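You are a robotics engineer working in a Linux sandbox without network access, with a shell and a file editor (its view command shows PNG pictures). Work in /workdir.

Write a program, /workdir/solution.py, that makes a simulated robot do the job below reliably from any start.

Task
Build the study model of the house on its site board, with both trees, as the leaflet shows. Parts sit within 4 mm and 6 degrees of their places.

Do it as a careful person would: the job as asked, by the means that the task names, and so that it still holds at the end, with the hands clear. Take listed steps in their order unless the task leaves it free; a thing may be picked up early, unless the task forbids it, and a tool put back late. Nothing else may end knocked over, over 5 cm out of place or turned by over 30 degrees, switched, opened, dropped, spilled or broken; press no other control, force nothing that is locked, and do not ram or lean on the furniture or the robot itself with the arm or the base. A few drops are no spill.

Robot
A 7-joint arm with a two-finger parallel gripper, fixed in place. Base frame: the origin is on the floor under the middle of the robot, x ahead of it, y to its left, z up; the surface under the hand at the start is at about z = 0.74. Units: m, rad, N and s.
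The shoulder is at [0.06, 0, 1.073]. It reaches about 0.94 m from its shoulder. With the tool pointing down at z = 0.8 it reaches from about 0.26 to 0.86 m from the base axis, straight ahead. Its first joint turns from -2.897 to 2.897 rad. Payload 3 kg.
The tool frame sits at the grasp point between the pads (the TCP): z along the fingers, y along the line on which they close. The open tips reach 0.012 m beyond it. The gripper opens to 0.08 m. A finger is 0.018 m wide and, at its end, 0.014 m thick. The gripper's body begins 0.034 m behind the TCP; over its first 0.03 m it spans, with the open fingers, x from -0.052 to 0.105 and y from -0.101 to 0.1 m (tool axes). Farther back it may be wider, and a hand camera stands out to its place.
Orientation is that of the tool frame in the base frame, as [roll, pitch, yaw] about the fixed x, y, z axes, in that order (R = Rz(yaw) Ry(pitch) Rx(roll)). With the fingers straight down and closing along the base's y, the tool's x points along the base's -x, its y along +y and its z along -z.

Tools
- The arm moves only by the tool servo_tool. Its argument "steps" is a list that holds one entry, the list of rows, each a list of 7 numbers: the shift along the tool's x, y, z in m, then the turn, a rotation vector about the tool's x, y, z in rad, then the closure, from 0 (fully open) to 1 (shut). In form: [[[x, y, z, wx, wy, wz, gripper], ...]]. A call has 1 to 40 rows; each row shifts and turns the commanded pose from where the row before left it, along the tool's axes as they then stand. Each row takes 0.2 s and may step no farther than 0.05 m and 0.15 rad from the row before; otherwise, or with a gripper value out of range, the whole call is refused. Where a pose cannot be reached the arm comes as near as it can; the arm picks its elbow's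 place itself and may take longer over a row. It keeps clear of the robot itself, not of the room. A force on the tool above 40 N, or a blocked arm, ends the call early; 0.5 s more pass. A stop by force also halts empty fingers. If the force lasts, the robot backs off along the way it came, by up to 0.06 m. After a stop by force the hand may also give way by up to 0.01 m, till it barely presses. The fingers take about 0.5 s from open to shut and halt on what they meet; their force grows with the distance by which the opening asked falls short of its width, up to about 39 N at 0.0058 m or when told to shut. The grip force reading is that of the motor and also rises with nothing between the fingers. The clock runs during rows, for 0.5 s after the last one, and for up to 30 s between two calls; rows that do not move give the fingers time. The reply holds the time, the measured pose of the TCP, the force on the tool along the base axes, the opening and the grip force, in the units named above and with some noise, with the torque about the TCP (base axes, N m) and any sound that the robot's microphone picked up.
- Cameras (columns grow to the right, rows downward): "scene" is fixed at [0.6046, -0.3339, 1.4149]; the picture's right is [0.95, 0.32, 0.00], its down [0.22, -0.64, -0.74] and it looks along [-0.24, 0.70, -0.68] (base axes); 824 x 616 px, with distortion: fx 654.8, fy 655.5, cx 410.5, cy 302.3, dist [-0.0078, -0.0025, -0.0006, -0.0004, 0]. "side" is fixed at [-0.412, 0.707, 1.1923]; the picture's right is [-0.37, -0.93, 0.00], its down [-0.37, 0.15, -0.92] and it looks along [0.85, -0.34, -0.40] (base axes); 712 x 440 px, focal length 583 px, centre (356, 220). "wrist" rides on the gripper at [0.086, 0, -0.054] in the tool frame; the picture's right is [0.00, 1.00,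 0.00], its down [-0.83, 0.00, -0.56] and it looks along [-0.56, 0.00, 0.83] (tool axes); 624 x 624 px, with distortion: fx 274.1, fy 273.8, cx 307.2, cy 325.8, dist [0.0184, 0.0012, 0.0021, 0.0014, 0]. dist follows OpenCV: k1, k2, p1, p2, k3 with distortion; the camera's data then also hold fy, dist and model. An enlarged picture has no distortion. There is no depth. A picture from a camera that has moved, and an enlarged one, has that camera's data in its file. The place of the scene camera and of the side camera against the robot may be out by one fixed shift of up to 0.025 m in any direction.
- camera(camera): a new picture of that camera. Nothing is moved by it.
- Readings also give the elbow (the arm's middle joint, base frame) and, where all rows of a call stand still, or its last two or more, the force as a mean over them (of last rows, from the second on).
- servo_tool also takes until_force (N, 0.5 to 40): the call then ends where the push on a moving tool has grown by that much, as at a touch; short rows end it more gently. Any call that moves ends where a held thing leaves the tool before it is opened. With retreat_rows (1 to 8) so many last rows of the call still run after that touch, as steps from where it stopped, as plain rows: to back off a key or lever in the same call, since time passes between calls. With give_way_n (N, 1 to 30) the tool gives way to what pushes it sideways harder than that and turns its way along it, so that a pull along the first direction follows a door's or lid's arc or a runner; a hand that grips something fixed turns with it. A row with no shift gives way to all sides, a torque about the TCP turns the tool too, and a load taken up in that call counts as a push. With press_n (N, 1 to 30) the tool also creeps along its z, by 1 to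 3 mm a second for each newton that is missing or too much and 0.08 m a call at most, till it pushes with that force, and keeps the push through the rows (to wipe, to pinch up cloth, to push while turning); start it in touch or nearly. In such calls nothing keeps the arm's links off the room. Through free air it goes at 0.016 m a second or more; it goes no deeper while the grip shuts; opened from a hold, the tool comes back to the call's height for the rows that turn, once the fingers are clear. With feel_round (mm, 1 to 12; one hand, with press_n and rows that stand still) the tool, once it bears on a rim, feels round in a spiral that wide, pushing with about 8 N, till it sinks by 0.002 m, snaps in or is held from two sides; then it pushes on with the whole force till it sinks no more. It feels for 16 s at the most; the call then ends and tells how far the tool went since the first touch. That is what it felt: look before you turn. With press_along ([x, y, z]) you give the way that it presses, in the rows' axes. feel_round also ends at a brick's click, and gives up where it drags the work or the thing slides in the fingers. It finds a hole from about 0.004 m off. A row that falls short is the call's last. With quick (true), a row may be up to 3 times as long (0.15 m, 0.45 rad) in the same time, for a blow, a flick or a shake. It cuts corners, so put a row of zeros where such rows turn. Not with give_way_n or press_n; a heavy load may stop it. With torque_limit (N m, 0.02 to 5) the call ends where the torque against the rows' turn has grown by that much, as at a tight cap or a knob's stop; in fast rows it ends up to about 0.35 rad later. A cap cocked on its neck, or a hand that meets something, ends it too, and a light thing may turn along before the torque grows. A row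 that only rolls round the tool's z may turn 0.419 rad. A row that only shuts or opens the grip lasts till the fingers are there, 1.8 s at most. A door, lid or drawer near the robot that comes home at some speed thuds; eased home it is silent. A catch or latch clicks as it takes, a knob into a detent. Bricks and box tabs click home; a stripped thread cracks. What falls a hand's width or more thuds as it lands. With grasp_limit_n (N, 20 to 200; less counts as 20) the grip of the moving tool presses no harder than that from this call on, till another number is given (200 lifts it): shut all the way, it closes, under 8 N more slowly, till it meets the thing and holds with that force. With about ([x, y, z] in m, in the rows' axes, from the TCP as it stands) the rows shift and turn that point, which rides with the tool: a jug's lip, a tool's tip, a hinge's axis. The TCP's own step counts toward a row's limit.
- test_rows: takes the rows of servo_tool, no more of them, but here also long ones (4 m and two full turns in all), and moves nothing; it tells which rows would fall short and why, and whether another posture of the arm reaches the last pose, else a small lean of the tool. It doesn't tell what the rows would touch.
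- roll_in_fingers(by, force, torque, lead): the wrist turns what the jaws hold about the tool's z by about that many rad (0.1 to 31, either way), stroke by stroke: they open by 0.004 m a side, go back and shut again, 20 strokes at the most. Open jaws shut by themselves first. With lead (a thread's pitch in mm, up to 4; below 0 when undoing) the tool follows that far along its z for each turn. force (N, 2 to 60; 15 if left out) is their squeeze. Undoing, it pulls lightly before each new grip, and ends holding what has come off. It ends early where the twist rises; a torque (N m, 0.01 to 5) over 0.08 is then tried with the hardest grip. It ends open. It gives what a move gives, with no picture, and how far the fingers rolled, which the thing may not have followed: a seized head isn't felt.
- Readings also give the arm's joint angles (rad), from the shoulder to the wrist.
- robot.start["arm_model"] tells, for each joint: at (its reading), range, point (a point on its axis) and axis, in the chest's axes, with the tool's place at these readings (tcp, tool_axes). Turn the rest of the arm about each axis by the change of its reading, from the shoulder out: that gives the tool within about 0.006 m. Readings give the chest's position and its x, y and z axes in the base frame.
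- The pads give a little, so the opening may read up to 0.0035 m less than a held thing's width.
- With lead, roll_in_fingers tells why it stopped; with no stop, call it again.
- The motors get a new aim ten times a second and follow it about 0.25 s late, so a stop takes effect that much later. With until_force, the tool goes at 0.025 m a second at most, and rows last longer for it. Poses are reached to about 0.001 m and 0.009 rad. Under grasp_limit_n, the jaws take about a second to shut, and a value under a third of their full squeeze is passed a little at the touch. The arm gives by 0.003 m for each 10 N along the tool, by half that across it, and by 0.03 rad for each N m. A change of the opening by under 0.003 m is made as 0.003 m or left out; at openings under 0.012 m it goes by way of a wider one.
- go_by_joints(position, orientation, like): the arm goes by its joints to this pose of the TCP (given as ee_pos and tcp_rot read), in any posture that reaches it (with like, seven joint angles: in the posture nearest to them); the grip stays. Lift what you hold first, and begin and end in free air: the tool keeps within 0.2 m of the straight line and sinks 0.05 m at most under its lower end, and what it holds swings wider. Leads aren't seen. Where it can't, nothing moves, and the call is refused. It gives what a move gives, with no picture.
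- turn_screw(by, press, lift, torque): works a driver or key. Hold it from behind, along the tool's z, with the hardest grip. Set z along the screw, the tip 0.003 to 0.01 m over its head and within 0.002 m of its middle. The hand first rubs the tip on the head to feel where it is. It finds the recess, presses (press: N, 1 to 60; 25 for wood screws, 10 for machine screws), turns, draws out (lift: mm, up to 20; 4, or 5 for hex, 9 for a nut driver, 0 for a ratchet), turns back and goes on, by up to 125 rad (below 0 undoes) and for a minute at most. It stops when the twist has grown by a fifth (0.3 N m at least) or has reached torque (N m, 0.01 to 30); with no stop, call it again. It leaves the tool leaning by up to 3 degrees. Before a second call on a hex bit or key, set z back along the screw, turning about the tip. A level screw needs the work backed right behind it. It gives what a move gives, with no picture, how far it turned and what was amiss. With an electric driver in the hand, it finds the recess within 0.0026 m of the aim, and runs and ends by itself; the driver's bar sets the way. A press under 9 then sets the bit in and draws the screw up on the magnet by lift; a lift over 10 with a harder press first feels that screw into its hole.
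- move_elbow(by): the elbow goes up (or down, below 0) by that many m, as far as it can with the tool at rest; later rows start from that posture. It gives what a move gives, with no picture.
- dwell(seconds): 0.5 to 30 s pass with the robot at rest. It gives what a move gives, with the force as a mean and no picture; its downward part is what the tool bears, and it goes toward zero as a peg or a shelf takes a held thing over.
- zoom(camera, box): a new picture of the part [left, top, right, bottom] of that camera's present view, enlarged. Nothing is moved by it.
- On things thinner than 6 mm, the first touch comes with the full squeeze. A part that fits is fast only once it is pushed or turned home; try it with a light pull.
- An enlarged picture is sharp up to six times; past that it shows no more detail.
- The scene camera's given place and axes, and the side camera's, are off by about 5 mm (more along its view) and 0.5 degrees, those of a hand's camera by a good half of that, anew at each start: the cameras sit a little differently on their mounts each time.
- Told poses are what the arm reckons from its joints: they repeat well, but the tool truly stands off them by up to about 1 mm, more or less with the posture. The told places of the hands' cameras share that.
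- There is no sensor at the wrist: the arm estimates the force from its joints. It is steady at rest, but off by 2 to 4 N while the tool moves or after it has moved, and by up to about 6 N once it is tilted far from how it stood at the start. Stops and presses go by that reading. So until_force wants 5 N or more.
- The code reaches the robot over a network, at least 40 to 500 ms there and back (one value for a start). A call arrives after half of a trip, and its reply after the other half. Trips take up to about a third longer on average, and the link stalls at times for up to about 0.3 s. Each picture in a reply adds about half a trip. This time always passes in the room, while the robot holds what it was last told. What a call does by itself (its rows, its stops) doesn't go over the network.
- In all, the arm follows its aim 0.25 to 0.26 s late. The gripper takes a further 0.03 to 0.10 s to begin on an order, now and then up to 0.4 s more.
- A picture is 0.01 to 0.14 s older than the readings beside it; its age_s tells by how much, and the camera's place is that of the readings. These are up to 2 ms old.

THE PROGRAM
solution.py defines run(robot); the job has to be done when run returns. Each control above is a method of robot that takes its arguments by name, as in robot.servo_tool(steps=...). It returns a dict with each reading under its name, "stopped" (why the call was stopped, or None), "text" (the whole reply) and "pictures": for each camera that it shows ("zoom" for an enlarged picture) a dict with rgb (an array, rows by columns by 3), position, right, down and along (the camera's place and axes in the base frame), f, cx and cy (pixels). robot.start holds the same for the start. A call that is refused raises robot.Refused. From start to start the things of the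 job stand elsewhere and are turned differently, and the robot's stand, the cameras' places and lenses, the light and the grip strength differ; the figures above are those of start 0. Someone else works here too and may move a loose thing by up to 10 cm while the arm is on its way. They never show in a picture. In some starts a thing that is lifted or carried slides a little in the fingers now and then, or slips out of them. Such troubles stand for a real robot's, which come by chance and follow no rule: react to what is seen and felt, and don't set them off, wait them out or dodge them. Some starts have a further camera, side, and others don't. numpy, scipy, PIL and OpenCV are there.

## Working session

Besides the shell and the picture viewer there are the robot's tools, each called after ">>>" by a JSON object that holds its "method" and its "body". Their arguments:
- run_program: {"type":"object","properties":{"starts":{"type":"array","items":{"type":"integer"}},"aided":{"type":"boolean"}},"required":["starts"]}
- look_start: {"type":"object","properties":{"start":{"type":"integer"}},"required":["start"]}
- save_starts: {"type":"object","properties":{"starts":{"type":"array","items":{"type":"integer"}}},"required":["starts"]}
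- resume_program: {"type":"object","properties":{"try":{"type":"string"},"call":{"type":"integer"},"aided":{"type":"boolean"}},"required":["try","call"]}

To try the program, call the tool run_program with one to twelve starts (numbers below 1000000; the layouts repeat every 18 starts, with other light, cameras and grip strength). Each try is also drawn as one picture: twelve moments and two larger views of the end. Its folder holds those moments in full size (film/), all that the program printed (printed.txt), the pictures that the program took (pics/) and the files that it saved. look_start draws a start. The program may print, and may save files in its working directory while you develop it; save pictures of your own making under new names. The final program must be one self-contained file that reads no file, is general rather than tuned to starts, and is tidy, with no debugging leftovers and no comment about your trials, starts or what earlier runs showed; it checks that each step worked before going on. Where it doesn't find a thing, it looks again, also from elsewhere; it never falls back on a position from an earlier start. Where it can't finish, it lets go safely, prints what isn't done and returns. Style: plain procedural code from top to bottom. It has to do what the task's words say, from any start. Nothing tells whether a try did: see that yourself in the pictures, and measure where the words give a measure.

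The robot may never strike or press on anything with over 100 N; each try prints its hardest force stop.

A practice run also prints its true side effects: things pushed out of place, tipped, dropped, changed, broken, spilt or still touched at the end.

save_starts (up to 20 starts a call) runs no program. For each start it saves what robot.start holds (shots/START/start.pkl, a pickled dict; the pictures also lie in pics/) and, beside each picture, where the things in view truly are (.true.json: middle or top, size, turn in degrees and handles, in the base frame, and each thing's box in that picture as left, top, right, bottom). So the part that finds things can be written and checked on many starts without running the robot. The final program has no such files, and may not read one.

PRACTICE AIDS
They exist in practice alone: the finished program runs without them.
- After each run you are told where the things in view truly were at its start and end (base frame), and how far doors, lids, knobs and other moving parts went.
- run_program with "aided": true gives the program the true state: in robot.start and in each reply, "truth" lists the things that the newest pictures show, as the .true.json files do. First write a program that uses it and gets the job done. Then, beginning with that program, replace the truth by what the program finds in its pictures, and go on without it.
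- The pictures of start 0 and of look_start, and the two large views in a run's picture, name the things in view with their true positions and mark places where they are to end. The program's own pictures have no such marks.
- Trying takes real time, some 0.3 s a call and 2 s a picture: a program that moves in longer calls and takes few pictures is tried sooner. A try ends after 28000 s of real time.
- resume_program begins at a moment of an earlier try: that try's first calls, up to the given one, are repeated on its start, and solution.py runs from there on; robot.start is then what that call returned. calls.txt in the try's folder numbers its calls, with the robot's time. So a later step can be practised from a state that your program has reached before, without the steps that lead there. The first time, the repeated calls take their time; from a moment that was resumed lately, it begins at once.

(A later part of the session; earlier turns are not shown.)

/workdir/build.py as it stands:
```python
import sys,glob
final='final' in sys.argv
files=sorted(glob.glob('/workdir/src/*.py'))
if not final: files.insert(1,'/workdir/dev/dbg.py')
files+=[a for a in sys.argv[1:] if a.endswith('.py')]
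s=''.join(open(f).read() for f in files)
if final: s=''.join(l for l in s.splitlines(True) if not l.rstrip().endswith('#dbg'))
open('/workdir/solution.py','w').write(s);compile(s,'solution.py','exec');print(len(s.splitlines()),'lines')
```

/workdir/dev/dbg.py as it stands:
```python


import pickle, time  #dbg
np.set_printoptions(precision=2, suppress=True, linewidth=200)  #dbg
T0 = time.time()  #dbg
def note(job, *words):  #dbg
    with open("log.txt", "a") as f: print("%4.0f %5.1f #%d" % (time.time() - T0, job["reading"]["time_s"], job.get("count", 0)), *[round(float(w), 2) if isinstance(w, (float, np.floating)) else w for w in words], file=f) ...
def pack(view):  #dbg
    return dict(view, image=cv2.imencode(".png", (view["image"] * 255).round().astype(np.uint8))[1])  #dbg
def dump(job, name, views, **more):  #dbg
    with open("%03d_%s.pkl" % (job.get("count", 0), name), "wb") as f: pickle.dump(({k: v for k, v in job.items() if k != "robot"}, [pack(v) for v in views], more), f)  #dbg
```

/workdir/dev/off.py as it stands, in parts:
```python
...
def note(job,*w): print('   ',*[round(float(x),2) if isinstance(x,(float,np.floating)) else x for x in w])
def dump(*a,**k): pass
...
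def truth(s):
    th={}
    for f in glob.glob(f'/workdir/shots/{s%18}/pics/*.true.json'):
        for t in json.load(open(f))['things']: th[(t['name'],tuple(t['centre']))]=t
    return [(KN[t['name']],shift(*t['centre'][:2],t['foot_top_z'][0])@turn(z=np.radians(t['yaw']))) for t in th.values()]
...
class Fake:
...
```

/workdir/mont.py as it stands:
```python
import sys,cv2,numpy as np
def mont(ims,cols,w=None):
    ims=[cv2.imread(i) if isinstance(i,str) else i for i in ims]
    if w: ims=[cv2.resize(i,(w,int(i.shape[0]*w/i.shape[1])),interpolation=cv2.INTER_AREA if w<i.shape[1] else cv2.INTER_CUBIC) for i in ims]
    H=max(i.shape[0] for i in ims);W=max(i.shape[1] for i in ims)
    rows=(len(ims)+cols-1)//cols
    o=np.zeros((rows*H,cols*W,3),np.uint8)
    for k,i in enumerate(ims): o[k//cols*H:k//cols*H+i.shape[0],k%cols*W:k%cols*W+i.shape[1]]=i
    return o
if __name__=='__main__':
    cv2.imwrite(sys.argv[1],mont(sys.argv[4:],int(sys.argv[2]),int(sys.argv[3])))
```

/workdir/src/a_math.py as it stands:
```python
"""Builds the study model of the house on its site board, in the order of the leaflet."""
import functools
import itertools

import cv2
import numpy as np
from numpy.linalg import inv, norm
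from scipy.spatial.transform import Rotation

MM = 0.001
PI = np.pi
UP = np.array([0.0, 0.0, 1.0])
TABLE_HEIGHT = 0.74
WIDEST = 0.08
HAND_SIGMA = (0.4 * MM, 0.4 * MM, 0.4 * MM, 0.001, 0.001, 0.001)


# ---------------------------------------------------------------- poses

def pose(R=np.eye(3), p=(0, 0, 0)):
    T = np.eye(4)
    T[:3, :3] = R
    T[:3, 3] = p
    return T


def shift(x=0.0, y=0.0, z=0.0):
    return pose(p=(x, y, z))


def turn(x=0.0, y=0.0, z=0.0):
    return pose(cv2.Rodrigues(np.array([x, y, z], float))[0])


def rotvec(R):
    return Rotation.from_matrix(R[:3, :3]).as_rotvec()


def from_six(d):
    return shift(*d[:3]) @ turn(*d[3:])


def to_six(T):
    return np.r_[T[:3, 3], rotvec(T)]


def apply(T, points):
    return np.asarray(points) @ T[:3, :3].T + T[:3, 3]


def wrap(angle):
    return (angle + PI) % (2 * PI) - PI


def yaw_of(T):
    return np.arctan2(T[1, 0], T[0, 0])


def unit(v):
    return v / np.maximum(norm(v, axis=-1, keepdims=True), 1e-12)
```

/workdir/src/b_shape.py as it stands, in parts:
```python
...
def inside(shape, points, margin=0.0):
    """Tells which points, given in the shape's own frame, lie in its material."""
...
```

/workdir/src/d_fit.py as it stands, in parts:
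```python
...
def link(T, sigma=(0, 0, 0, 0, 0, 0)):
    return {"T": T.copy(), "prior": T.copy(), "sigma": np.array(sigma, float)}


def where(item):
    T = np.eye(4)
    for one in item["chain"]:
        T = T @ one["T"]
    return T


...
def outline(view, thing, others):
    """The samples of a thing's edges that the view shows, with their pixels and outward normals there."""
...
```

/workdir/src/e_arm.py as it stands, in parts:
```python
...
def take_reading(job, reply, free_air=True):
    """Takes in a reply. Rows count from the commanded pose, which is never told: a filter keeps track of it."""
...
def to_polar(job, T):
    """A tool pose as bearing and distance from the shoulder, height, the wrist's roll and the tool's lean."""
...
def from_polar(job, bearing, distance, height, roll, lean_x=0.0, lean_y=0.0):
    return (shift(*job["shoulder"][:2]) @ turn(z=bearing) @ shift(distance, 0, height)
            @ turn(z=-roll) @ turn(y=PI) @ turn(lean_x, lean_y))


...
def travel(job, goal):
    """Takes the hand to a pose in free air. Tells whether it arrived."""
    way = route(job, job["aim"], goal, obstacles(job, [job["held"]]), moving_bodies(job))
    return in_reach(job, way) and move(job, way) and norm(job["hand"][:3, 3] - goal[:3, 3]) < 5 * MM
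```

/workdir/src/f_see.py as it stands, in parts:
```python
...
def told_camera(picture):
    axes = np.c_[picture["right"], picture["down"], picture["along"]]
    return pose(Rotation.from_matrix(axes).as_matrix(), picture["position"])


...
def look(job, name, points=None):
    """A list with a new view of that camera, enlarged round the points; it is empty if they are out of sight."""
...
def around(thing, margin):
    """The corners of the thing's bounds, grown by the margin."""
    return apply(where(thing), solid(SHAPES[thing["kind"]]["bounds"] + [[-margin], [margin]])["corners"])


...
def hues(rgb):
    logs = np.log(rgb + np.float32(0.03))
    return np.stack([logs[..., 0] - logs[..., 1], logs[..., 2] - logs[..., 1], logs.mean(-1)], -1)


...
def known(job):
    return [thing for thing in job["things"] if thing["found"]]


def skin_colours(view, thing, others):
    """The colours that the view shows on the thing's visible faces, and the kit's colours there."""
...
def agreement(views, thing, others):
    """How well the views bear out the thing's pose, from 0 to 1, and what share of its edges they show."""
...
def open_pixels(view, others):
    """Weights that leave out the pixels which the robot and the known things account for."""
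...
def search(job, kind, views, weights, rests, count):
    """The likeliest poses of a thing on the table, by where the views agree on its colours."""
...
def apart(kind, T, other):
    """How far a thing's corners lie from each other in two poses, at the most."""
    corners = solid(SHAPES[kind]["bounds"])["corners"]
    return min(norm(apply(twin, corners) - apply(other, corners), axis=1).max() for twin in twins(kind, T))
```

```bash
cd /workdir && cat > src/g_find.py <<'EOF'


def set_pose(thing, T, sigma=ON_A_TOP, base=(), anchor=None):
    """Sets a thing's pose. It rides on the base chain, and fits move it about the anchor."""
    anchor = shift(*apply(T, SHAPES[thing["kind"]]["centre"])) if anchor is None else anchor
    thing["link"].update(link(inv(where({"chain": base})) @ anchor, sigma))
    thing["offset"].update(link(inv(anchor) @ T))
    thing["chain"] = [*base, thing["link"], thing["offset"]]


def overlaps(thing, others):
    """Tells whether the thing would share its room with one of the others."""
    shape = SHAPES[thing["kind"]]
    core = apply(where(thing), shape["skin"][::5, :3] - 2 * MM * shape["skin"][::5, 3:6])
    return any(inside(SHAPES[other["kind"]], apply(inv(where(other)), core)).mean() > 0.05
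               for other in others if other is not thing)


def best_views(views, thing, others, count):
    """The views that show the most of the thing."""
    worth = [np.sqrt(outline(view, thing, others)["scale"]).sum() for view in views]
    return [views[k] for k in np.argsort(worth)[::-1][:count] if worth[k] > 0]


def best_fit(job, thing, views, guesses, reaches=(7, 4, 2.5, 1.5)):
    """Fits the thing from each guess, and leaves it in the pose that is borne out best. Tells whether that will do."""
    others, results = known(job), []
    before = where(thing) if thing["chain"] else None
    large = SHAPES[thing["kind"]]["radius"] > 0.095
    for T in guesses:
        set_pose(thing, T)
        chosen = best_views(views, thing, others, 3)
        if chosen:
            fit(chosen, [thing], [thing["link"]], others, (18, 11) * int(large) + reaches)
            score, seen = agreement(chosen, thing, others)
            if seen > 0.08 and not overlaps(thing, others):
                results.append((score, where(thing)))
    score, T = max(results, key=lambda result: result[0], default=(0, None))
    if results: note(job, "fit", thing["kind"], job.pop("scores", ""), np.array([r[0] for r in results]), T[:3, 3] * 1000)  #dbg
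    thing["found"] = score > SURE
    if thing["found"] or before is not None:
        set_pose(thing, T if thing["found"] else before)
    else:
        thing["chain"] = []
    return thing["found"]


def rack_places(job, kind):
    """The poses in which a rack can hold a part of this kind."""
    wanted = {"column": "column rack", "wall": "wall rack"}.get(kind.split()[-1])
    return [where(rack) @ shift(x * MM, y * MM, z * MM) for rack in known(job) for name, x, y, z in RACK_SLOTS
            if rack["kind"] == name == wanted]


def find(job, thing, views):
    """Looks for a thing all over the views."""
    kind = thing["kind"]
    if best_fit(job, thing, views, rack_places(job, kind), (2.5, 1.5)):
        return True
    weights = [open_pixels(view, known(job)) for view in views]
    upright = shift(z=2 * MM) @ turn(x=LEAFLET_LEAN) if kind == "leaflet" else np.eye(4)
    guesses = search(job, kind, views, weights, [upright], 3)
    if SHAPES[kind]["symmetry"] == 1 and kind != "leaflet":
        guesses += [T @ turn(z=PI) for T in guesses if all(apart(kind, T @ turn(z=PI), U) > 0.02 for U in guesses)]
    return best_fit(job, thing, views, guesses)


def look_down_from(job, bearing, distance, roll, lean=0.0):
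    """Takes the hand high over the table and returns a list with the wrist camera's view from there."""
    goal = from_polar(job, bearing, np.clip(distance, 0.34, 0.66), job["table"] + 0.31, roll, 0.0, lean)
    return look(job, "wrist") if travel(job, goal) else []


def find_board(job):
    """Looks from above wherever the fixed cameras suggest a board, and then all along the table."""
    board, places = job["board"], []
    for name in job["fixed"]:
        views = look(job, name)
        guesses = search(job, board["kind"], views, [open_pixels(views[0], [])], [np.eye(4)], 1)
        places += [to_polar(job, T)[:2] for T in guesses]
    start = to_polar(job, job["hand"])
    places += [(start[0] + offset, 0.5) for offset in (0.0, 0.5, -0.5)]
    for bearing, distance in places:
        views = look_down_from(job, bearing, distance - 0.08, 0.0)
        if views and find(job, board, views):
            return
    raise RuntimeError("the site board was not found")


def calibrate(job):
    """Views the board from four sides to learn how the cameras truly sit. Returns the wide views taken meanwhile."""
    board, wide, close = job["board"], [], []
    bearing, distance = to_polar(job, where(board))[:2]
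    for roll, lean, back in ((0.0, 0.0, 0.06), (PI / 2, -0.3, 0.0), (-PI / 2, -0.3, 0.0), (-PI, 0.0, 0.02)):
        views = look_down_from(job, bearing + back * np.sin(roll) / distance, distance - back * np.cos(roll), roll, lean)
        wide += views
        close += look(job, "wrist", around(board, 5 * MM)) if views else []
    set_pose(board, where(board), (0.01, 0.01, 0.002, 0, 0, 0.1))
    fit(close, [board], [job["mount"], board["link"]], [], (8, 5, 3))
    fit(close, [board], [job["mount"], board["link"]] + [view["chain"][0] for view in close], [], (2, 1.5))
    job["table"] = where(board)[2, 3]
    set_pose(board, where(board))
    note(job, "mount", to_six(inv(job["mount"]["prior"]) @ job["mount"]["T"]) * 1000, "table", job["table"] * 1000, agreement(close, board, []))  #dbg
    for name, camera in job["fixed"].items():
        views = look(job, name, around(board, 0.04))
        fit(views, [board], [camera], [], (35, 25, 18, 12, 8, 5, 3, 2, 1.5))
        note(job, name, to_six(inv(camera["prior"]) @ camera["T"]) * 1000, agreement(views, board, []))  #dbg
        score, seen = agreement(views, board, [])
        close += views if score > 0.6 and seen > 0.15 else []
    for view in close:
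        rgb, colours = skin_colours(view, board, [])
        job["casts"][view["name"]] = np.median(hues(rgb[colours == 0]), axis=0)
    for view in wide:
        view["cast"] = job["casts"]["wrist"]
    dump(job, "calib", close)  #dbg
    return wide


def fixed_views(job, points=None, names=("scene", "side")):
    """New views of those fixed cameras whose true place is known."""
    return [view for name in names if name in job["casts"] for view in look(job, name, points)]


def survey(job, views):
    """Adds views of both ends of the table and looks for all that is not found yet."""
    bearing = to_polar(job, where(job["board"]))[0]
    for offset in (-0.55, 0.55):
        views = views + look_down_from(job, bearing + offset, 0.55, 0.0) + fixed_views(job, names=["scene"])
    dump(job, "survey", views)  #dbg
    for thing in job["things"]:
        if not thing["found"]:
            find(job, thing, views)


def new_job(robot):
    start = robot.start
    hand = pose(Rotation.from_euler("xyz", start["tcp_rot"]).as_matrix(), start["ee_pos"])
    mount = inv(hand) @ told_camera(start["pictures"]["wrist"])
    shoulder = np.add(start["chest position"], start["arm_model"]["point"][1])
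    kinds = ["site board", "leaflet", "wall rack", "column rack"] + [step[0] for step in STEPS]
    things = [{"kind": kind, "link": {}, "offset": {}, "chain": [], "found": False, "step": None} for kind in kinds]
    job = {"robot": robot, "things": things, "board": things[0], "held": None, "table": TABLE_HEIGHT,
           "shoulder": shoulder, "area": shoulder[:2] + [[-0.6, -1.0], [1.0, 1.0]],
           "rolls": np.array(start["arm_model"]["range"][6]), "aim": hand, "aim_doubt": np.eye(6), "closure": 0.0,
           "told_mount": mount, "mount": link(mount, [4 * MM] * 3 + [0.008] * 3), "casts": {},
           "fixed": {name: link(told_camera(picture), [0.02] * 3 + [0.01] * 3)
                     for name, picture in start["pictures"].items() if name != "wrist"}}
    take_reading(job, start)
    return job
EOF
python3 - <<'EOF'
s=open('src/a_math.py').read()
s=s.replace("HAND_SIGMA = (0.4 * MM, 0.4 * MM, 0.4 * MM, 0.001, 0.001, 0.001)\n","""HAND_SIGMA = (0.4 * MM, 0.4 * MM, 0.4 * MM, 0.001, 0.001, 0.001)
ON_A_TOP = (10 * MM, 10 * MM, 0, 0, 0, 0.15)
SURE = 0.5
""")
open('src/a_math.py','w').write(s)
EOF
cat > t7.py <<'EOF'
exec(open('dev/off.py').read())
for s in range(18):
    job=new_job(Fake(s));B=[T for k,T in truth(s) if k=='site board'][0]
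    for name in ('scene','side','wrist'):
        t=time.time();v=look(job,name)
        g=search(job,'site board',v,[open_pixels(v[0],[])],[np.eye(4)],2)
        print(s,name,job.pop('scores',0),[round(apart('site board',T,B)*1000) for T in g],'%.1f'%(time.time()-t),end=' | ')
    print()
T=from_polar(job,.3,.5,1,-2,.2,-.3);print(to_polar(job,T));print(from_polar(job,0,.5,1,0,0,-.3))
EOF
python3 t7.py
```

```text
0 scene [0.47, 0.47] [17, 28] 0.4 | 0 side [0.5, 0.48] [39, 169] 0.4 | 0 wrist [0.56, 0.52] [19, 28] 0.3 | 
1 scene [0.51, 0.48] [28, 368] 0.4 | 1 side [0.56, 0.46] [35, 80] 0.3 | 1 wrist [0.33, 0.3] [561, 246] 0.3 | 
2 scene [0.61, 0.53] [27, 357] 0.3 | 2 side [0.45, 0.42] [192, 67] 0.4 | 2 wrist [0.56, 0.48] [5, 381] 0.3 | 
3 scene [0.59, 0.5] [17, 39] 0.3 | 3 side [0.48, 0.47] [337, 57] 0.3 | 3 wrist [0.49, 0.46] [20, 347] 0.3 | 
4 scene [0.55, 0.51] [10, 351] 0.4 | 4 side [0.4, 0.39] [399, 551] 0.4 | 4 wrist [0.54, 0.47] [12, 320] 0.3 | 
5 scene [0.51, 0.49] [45, 373] 0.4 | 5 side [0.48, 0.47] [856, 384] 0.4 | 5 wrist [0.56, 0.5] [21, 29] 0.3 | 
6 scene [0.51, 0.51] [331, 57] 0.4 | 6 side [0.43, 0.41] [578, 604] 0.4 | 6 wrist [0.46, 0.41] [23, 301] 0.2 | 
7 scene [0.47, 0.47] [36, 34] 0.4 | 7 side [0.49, 0.46] [25, 215] 0.4 | 7 wrist [0.6, 0.55] [12, 346] 0.3 | 
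8 scene [0.57, 0.48] [22, 43] 0.4 | 8 side [0.39, 0.37] [1464, 699] 0.4 | 8 wrist [0.56, 0.56] [10, 45] 0.3 | 
9 scene [0.58, 0.57] [30, 373] 0.4 | 9 side [0.48, 0.46] [397, 407] 0.3 | 9 wrist [0.51, 0.51] [24, 47] 0.3 | 
10 scene [0.59, 0.48] [25, 61] 0.4 | 10 side [0.4, 0.38] [350, 368] 0.4 | 10 wrist [0.37, 0.36] [382, 229] 0.3 | 
11 scene [0.56, 0.51] [39, 33] 0.4 | 11 side [0.4, 0.35] [552, 364] 0.4 | 11 wrist [0.53, 0.49] [23, 355] 0.3 | 
12 scene [0.59, 0.46] [27, 351] 0.4 | 12 side [0.41, 0.4] [326, 371] 0.3 | 12 wrist [0.53, 0.45] [11, 345] 0.3 | 
13 scene [0.56, 0.54] [18, 355] 0.4 | 13 side [0.38, 0.36] [1110, 1071] 0.4 | 13 wrist [0.57, 0.53] [11, 51] 0.3 | 
14 scene [0.64, 0.58] [7, 352] 0.5 | 14 side [0.48, 0.47] [47, 32] 0.4 | 14 wrist [0.61, 0.52] [10, 361] 0.4 | 
15 scene [0.57, 0.47] [36, 323] 0.5 | 15 side [0.45, 0.42] [47, 173] 0.3 | 15 wrist [0.54, 0.48] [27, 350] 0.3 | 
16 scene [0.54, 0.5] [11, 345] 0.5 | 16 side [0.43, 0.4] [42, 202] 0.5 | 16 wrist [0.47, 0.39] [24, 301] 0.4 | 
17 scene [0.64, 0.59] [21, 367] 0.4 | 17 side [0.5, 0.4] [54, 547] 0.4 | 17 wrist [0.55, 0.43] [18, 361] 0.3 | 
[ 0.3  0.5  1.  -2.   0.2 -0.3]
[[-0.96  0.    0.3   0.56]
 [ 0.    1.    0.    0.  ]
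 [-0.3   0.   -0.96  1.  ]
 [ 0.    0.    0.    1.  ]]
```

```bash
cd /workdir && sed -i 's/(PI \/ 2, -0.3, 0.0), (-PI \/ 2, -0.3, 0.0)/(PI \/ 2, 0.3, 0.04), (-PI \/ 2, 0.3, 0.04)/' src/g_find.py && cat > dev/run_survey.py <<'EOF'


def run(robot):
    job = new_job(robot)
    find_board(job)
    survey(job, calibrate(job))
    print([t["kind"] for t in job["things"] if not t["found"]], round(time.time() - T0))
EOF
python3 build.py dev/run_survey.py
```

```text
958 lines
```

>>> {"method": "run_program", "body": {"starts": [2,5]}}

```text
start 2: the program ran to its end; ended at 39 s after 31 calls; force stops 0; side effects: none; picture: runs/012_start2/film.png
truly, at the start (base frame, m): site board middle [0.548, 0.39, 0.749], turned -47.0 degrees; window wall middle [0.41, 0.666, 0.778], turned -62.0 degrees; red wall middle [0.328, 0.67, 0.778], turned -62.0 degrees; blue wall middle [0.306, 0.563, 0.778], turned -62.0 degrees; model column middle [0.688, 0.209, 0.782], turned -48.0 degrees; model column middle [0.721, 0.172, 0.782], turned -48.0 degrees; model column middle [0.729, 0.246, 0.782], turned -48.0 degrees; model column middle [0.762, 0.209, 0.782], turned -48.0 degrees; model staircase middle [0.906, 0.205, 0.778], turned 103.0 degrees; long floor slab middle [0.687, 0.076, 0.746], turned -40.0 degrees; terrace slab middle [0.213, 0.486, 0.746], turned -92.0 degrees; notched wall middle [0.368, 0.596, 0.772], turned -62.0 degrees; notched wall middle [0.266, 0.637, 0.772], turned -62.0 degrees; roof beam middle [0.385, 0.301, 0.748], turned -86.0 degrees; roof beam middle [0.532, 0.168, 0.748], turned -3.0 degrees; roof slab middle [0.625, 0.014, 0.757], turned 142.0 degrees
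truly, at the end (base frame, m): site board middle [0.548, 0.39, 0.749], turned -47.0 degrees; window wall middle [0.41, 0.666, 0.778], turned -62.0 degrees; red wall middle [0.328, 0.67, 0.778], turned -62.0 degrees; blue wall middle [0.306, 0.563, 0.778], turned -62.0 degrees; model column middle [0.688, 0.209, 0.782], turned -48.0 degrees; model column middle [0.721, 0.172, 0.782], turned -48.0 degrees; model column middle [0.729, 0.246, 0.782], turned -48.0 degrees; model column middle [0.762, 0.209, 0.782], turned -48.0 degrees; model staircase middle [0.906, 0.205, 0.778], turned 103.0 degrees; long floor slab middle [0.687, 0.076, 0.746], turned -40.0 degrees; terrace slab middle [0.213, 0.486, 0.746], turned -92.0 degrees; notched wall middle [0.368, 0.596, 0.772], turned -62.0 degrees; notched wall middle [0.266, 0.637, 0.772], turned -62.0 degrees; roof beam middle [0.385, 0.301, 0.748], turned -86.0 degrees; roof beam middle [0.532, 0.168, 0.748], turned -3.0 degrees; roof slab middle [0.625, 0.014, 0.757], turned 142.0 degrees
[] 54

start 5: the program ran to its end; ended at 36 s after 31 calls; force stops 0; side effects: none; picture: runs/012_start5/film.png
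truly, at the start (base frame, m): site board middle [0.495, -0.032, 0.749], turned -95.0 degrees; window wall middle [0.607, 0.253, 0.778], turned -105.0 degrees; red wall middle [0.55, 0.313, 0.778], turned -105.0 degrees; blue wall middle [0.461, 0.25, 0.778], turned -105.0 degrees; model column middle [0.482, -0.282, 0.782], turned -88.0 degrees; model column middle [0.484, -0.332, 0.782], turned -88.0 degrees; model column middle [0.537, -0.279, 0.782], turned -88.0 degrees; model column middle [0.539, -0.329, 0.782], turned -88.0 degrees; model staircase middle [0.694, -0.381, 0.778], turned -6.0 degrees; long floor slab middle [0.407, -0.361, 0.746], turned -92.0 degrees; terrace slab middle [0.328, 0.235, 0.746], turned 164.0 degrees; notched wall middle [0.528, 0.232, 0.772], turned -105.0 degrees; notched wall middle [0.483, 0.331, 0.772], turned -105.0 degrees; roof beam middle [0.329, -0.01, 0.748], turned 95.0 degrees; roof beam middle [0.285, -0.041, 0.748], turned 98.0 degrees; roof slab middle [0.314, -0.304, 0.757], turned 105.0 degrees
truly, at the end (base frame, m): site board middle [0.495, -0.032, 0.749], turned -95.0 degrees; window wall middle [0.607, 0.253, 0.778], turned -105.0 degrees; red wall middle [0.55, 0.313, 0.778], turned -105.0 degrees; blue wall middle [0.461, 0.25, 0.778], turned -105.0 degrees; model column middle [0.482, -0.282, 0.782], turned -88.0 degrees; model column middle [0.484, -0.332, 0.782], turned -88.0 degrees; model column middle [0.537, -0.279, 0.782], turned -88.0 degrees; model column middle [0.539, -0.329, 0.782], turned -88.0 degrees; model staircase middle [0.694, -0.381, 0.778], turned -6.0 degrees; long floor slab middle [0.407, -0.361, 0.746], turned -92.0 degrees; terrace slab middle [0.328, 0.235, 0.746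], turned 164.0 degrees; notched wall middle [0.528, 0.232, 0.772], turned -105.0 degrees; notched wall middle [0.483, 0.331, 0.772], turned -105.0 degrees; roof beam middle [0.329, -0.01, 0.748], turned 95.0 degrees; roof beam middle [0.285, -0.041, 0.748], turned 98.0 degrees; roof slab middle [0.314, -0.304, 0.757], turned 105.0 degrees
[] 54
```

```bash
cd /workdir; cat runs/012*/log.txt; head -8 runs/013*/log.txt; df -h . | tail -1; du -sh runs/012*
```

```text
   6   4.3 #3 fit site board [0.62, 0.44, 0.58, 0.48, 0.47] [0.91 0.59 0.6  0.69 0.6  0.62] [544.42 391.8  740.  ]
  19  23.5 #11 mount [-2.68  0.86  2.61 -2.99 -0.85 -0.11] table 741.0 (np.float64(0.9928963812350661), 0.7257240204429302)
  20  23.5 #12 scene [ -7.63 -17.79  -2.8   -4.93   0.25   2.55] (np.float64(0.9901311849870873), 0.7257240204429302)
  21  23.5 #13 side [ 21.23  46.06 -51.79  37.43 -13.51  24.12] (np.float64(0.6680365010559133), 0.7257240204429302)
  31  38.2 #17 fit leaflet [0.56, 0.5, 0.49] [0.54 0.5  0.52] [833.52 640.4  743.  ]
  33  38.2 #17 fit wall rack [0.54, 0.51, 0.46] [0.45 0.76 0.47 0.72] [348.56 633.54 741.  ]
  34  38.2 #17 fit column rack [0.63, 0.63, 0.56] [0.79 0.87 0.52 0.87] [748.68 230.89 741.  ]
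  35  38.2 #17 fit blue wall  [0.16 0.   0.09 0.18 0.88] [305.93 564.16 747.  ]
  35  38.2 #17 fit red wall  [0.02 0.93 0.05 0.03] [328.16 670.67 747.  ]
  35  38.2 #17 fit window wall  [0.92] [410.23 666.83 747.  ]
  35  38.2 #17 fit column  [0.97 0.94 0.97 0.95] [687.41 209.72 747.  ]
  35  38.2 #17 fit column  [0.94 0.97 0.95] [720.52 172.41 747.  ]
  35  38.2 #17 fit column  [0.94 0.95] [761.75 208.78 747.  ]
  36  38.2 #17 fit column  [0.94] [728.56 246.25 747.  ]
  38  38.2 #17 fit staircase [0.58, 0.53, 0.5] [0.9  0.9  0.65 0.57 0.53 0.44] [905.41 204.76 741.  ]
  41  38.2 #17 fit long slab [0.71, 0.7, 0.62] [0.69 0.89 0.64 0.61] [686.21  76.7  741.  ]
  43  38.2 #17 fit terrace slab [0.79, 0.76, 0.65] [0.9  0.86 0.51] [213.26 486.97 741.  ]
  43  38.2 #17 fit notched wall  [0.88 0.92] [266.94 638.11 747.  ]
  44  38.2 #17 fit notched wall  [0.88] [368.52 596.71 747.  ]
  45  38.2 #17 fit beam [0.62, 0.55, 0.48] [0.89 0.94 0.53] [531.93 168.6  741.  ]
  46  38.2 #17 fit beam [0.62, 0.48, 0.45] [0.89 0.53 0.69] [385.21 301.69 741.  ]
  49  38.2 #17 fit roof [0.44, 0.3, 0.29] [0.92 0.5  0.92] [624.99  14.69 741.  ]
  52  38.2 #17 fit tree [0.38, 0.38, 0.18] [0.94 0.89 0.36] [823.09  87.99 741.  ]
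  54  38.2 #17 fit tree [0.38, 0.18, 0.16] [0.89 0.36 0.3 ] [813.17 351.5  741.  ]
   5   4.0 #3 fit site board [0.51, 0.48, 0.53, 0.48, 0.46] [0.79 0.69 0.68 0.75 0.69 0.71] [498.7  -36.46 740.  ]
  18  21.7 #11 mount [ 0.91 -3.27  8.09  3.53  1.72 -6.98] table 739.93 (np.float64(0.9963291263215229), 0.7257240204429302)
  19  21.7 #12 scene [  1.47 -11.42  -5.84  -1.43   4.56  -2.41] (np.float64(0.993798157103848), 0.7257240204429302)
  20  21.7 #13 side [  7.47 -11.12  -6.34   0.74  -0.77  -3.29] (np.float64(0.9890405127436156), 0.7257240204429302)
  30  35.4 #17 fit leaflet [0.4, 0.4, 0.4] [0.56 0.6  0.76] [679.1    2.85 741.93]
  32  35.4 #17 fit wall rack [0.5, 0.49, 0.45] [0.53 0.8  0.52 0.53 0.78 0.53] [539.15 271.87 739.93]
  34  35.4 #17 fit column rack [0.6, 0.58, 0.57] [0.92 0.82 0.82] [ 541.97 -304.2   739.93]
  34  35.4 #17 fit blue wall  [0.19 0.   0.1  0.18 0.96] [460.71 250.02 745.93]
  34  35.4 #17 fit red wall  [0.02 0.97 0.05 0.05] [550.39 312.25 745.93]
  34  35.4 #17 fit window wall  [0.96] [606.7  253.16 745.93]
  34  35.4 #17 fit column  [0.96 0.97 0.97 0.96] [ 536.03 -279.49  745.93]
  34  35.4 #17 fit column  [0.96 0.97 0.96] [ 483.11 -331.65  745.93]
  35  35.4 #17 fit column  [0.96 0.96] [ 537.97 -329.43  745.93]
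  35  35.4 #17 fit column  [0.96] [ 481.09 -281.64  745.93]
  37  35.4 #17 fit staircase [0.33, 0.31, 0.3] [0.84 0.92 0.56 0.51 0.64 0.5 ] [ 693.52 -380.79  739.93]
  40  35.4 #17 fit long slab [0.68, 0.67, 0.65] [0.84 0.99 0.7  0.67] [ 405.9  -361.05  739.93]
  42  35.4 #17 fit terrace slab [0.73, 0.71, 0.67] [0.95 0.92 0.56] [328.35 235.08 739.93]
  42  35.4 #17 fit notched wall  [0.94 0.9 ] [528.08 231.25 745.93]
  43  35.4 #17 fit notched wall  [0.9] [483.15 330.93 745.93]
  44  35.4 #17 fit beam [0.62, 0.61, 0.51] [0.97 0.97 0.77] [328.47  -9.7  739.93]
  46  35.4 #17 fit beam [0.62, 0.51, 0.5] [0.97 0.77 0.74] [284.27 -40.58 739.93]
  49  35.4 #17 fit roof [0.44, 0.37, 0.32] [0.96 0.51 0.5 ] [ 313.49 -303.78  739.93]
  51  35.4 #17 fit tree [0.37, 0.36, 0.19] [0.93 0.92] [ 719.41 -449.84  739.93]
  54  35.4 #17 fit tree [0.36, 0.19, 0.17] [0.92] [ 679.05 -307.54  739.93]
/dev/vda        252G  1.9G   80G   3% /
23M	runs/012_start2
26M	runs/012_start5head: cannot open 'runs/013*/log.txt' for reading: No such file or directory
```

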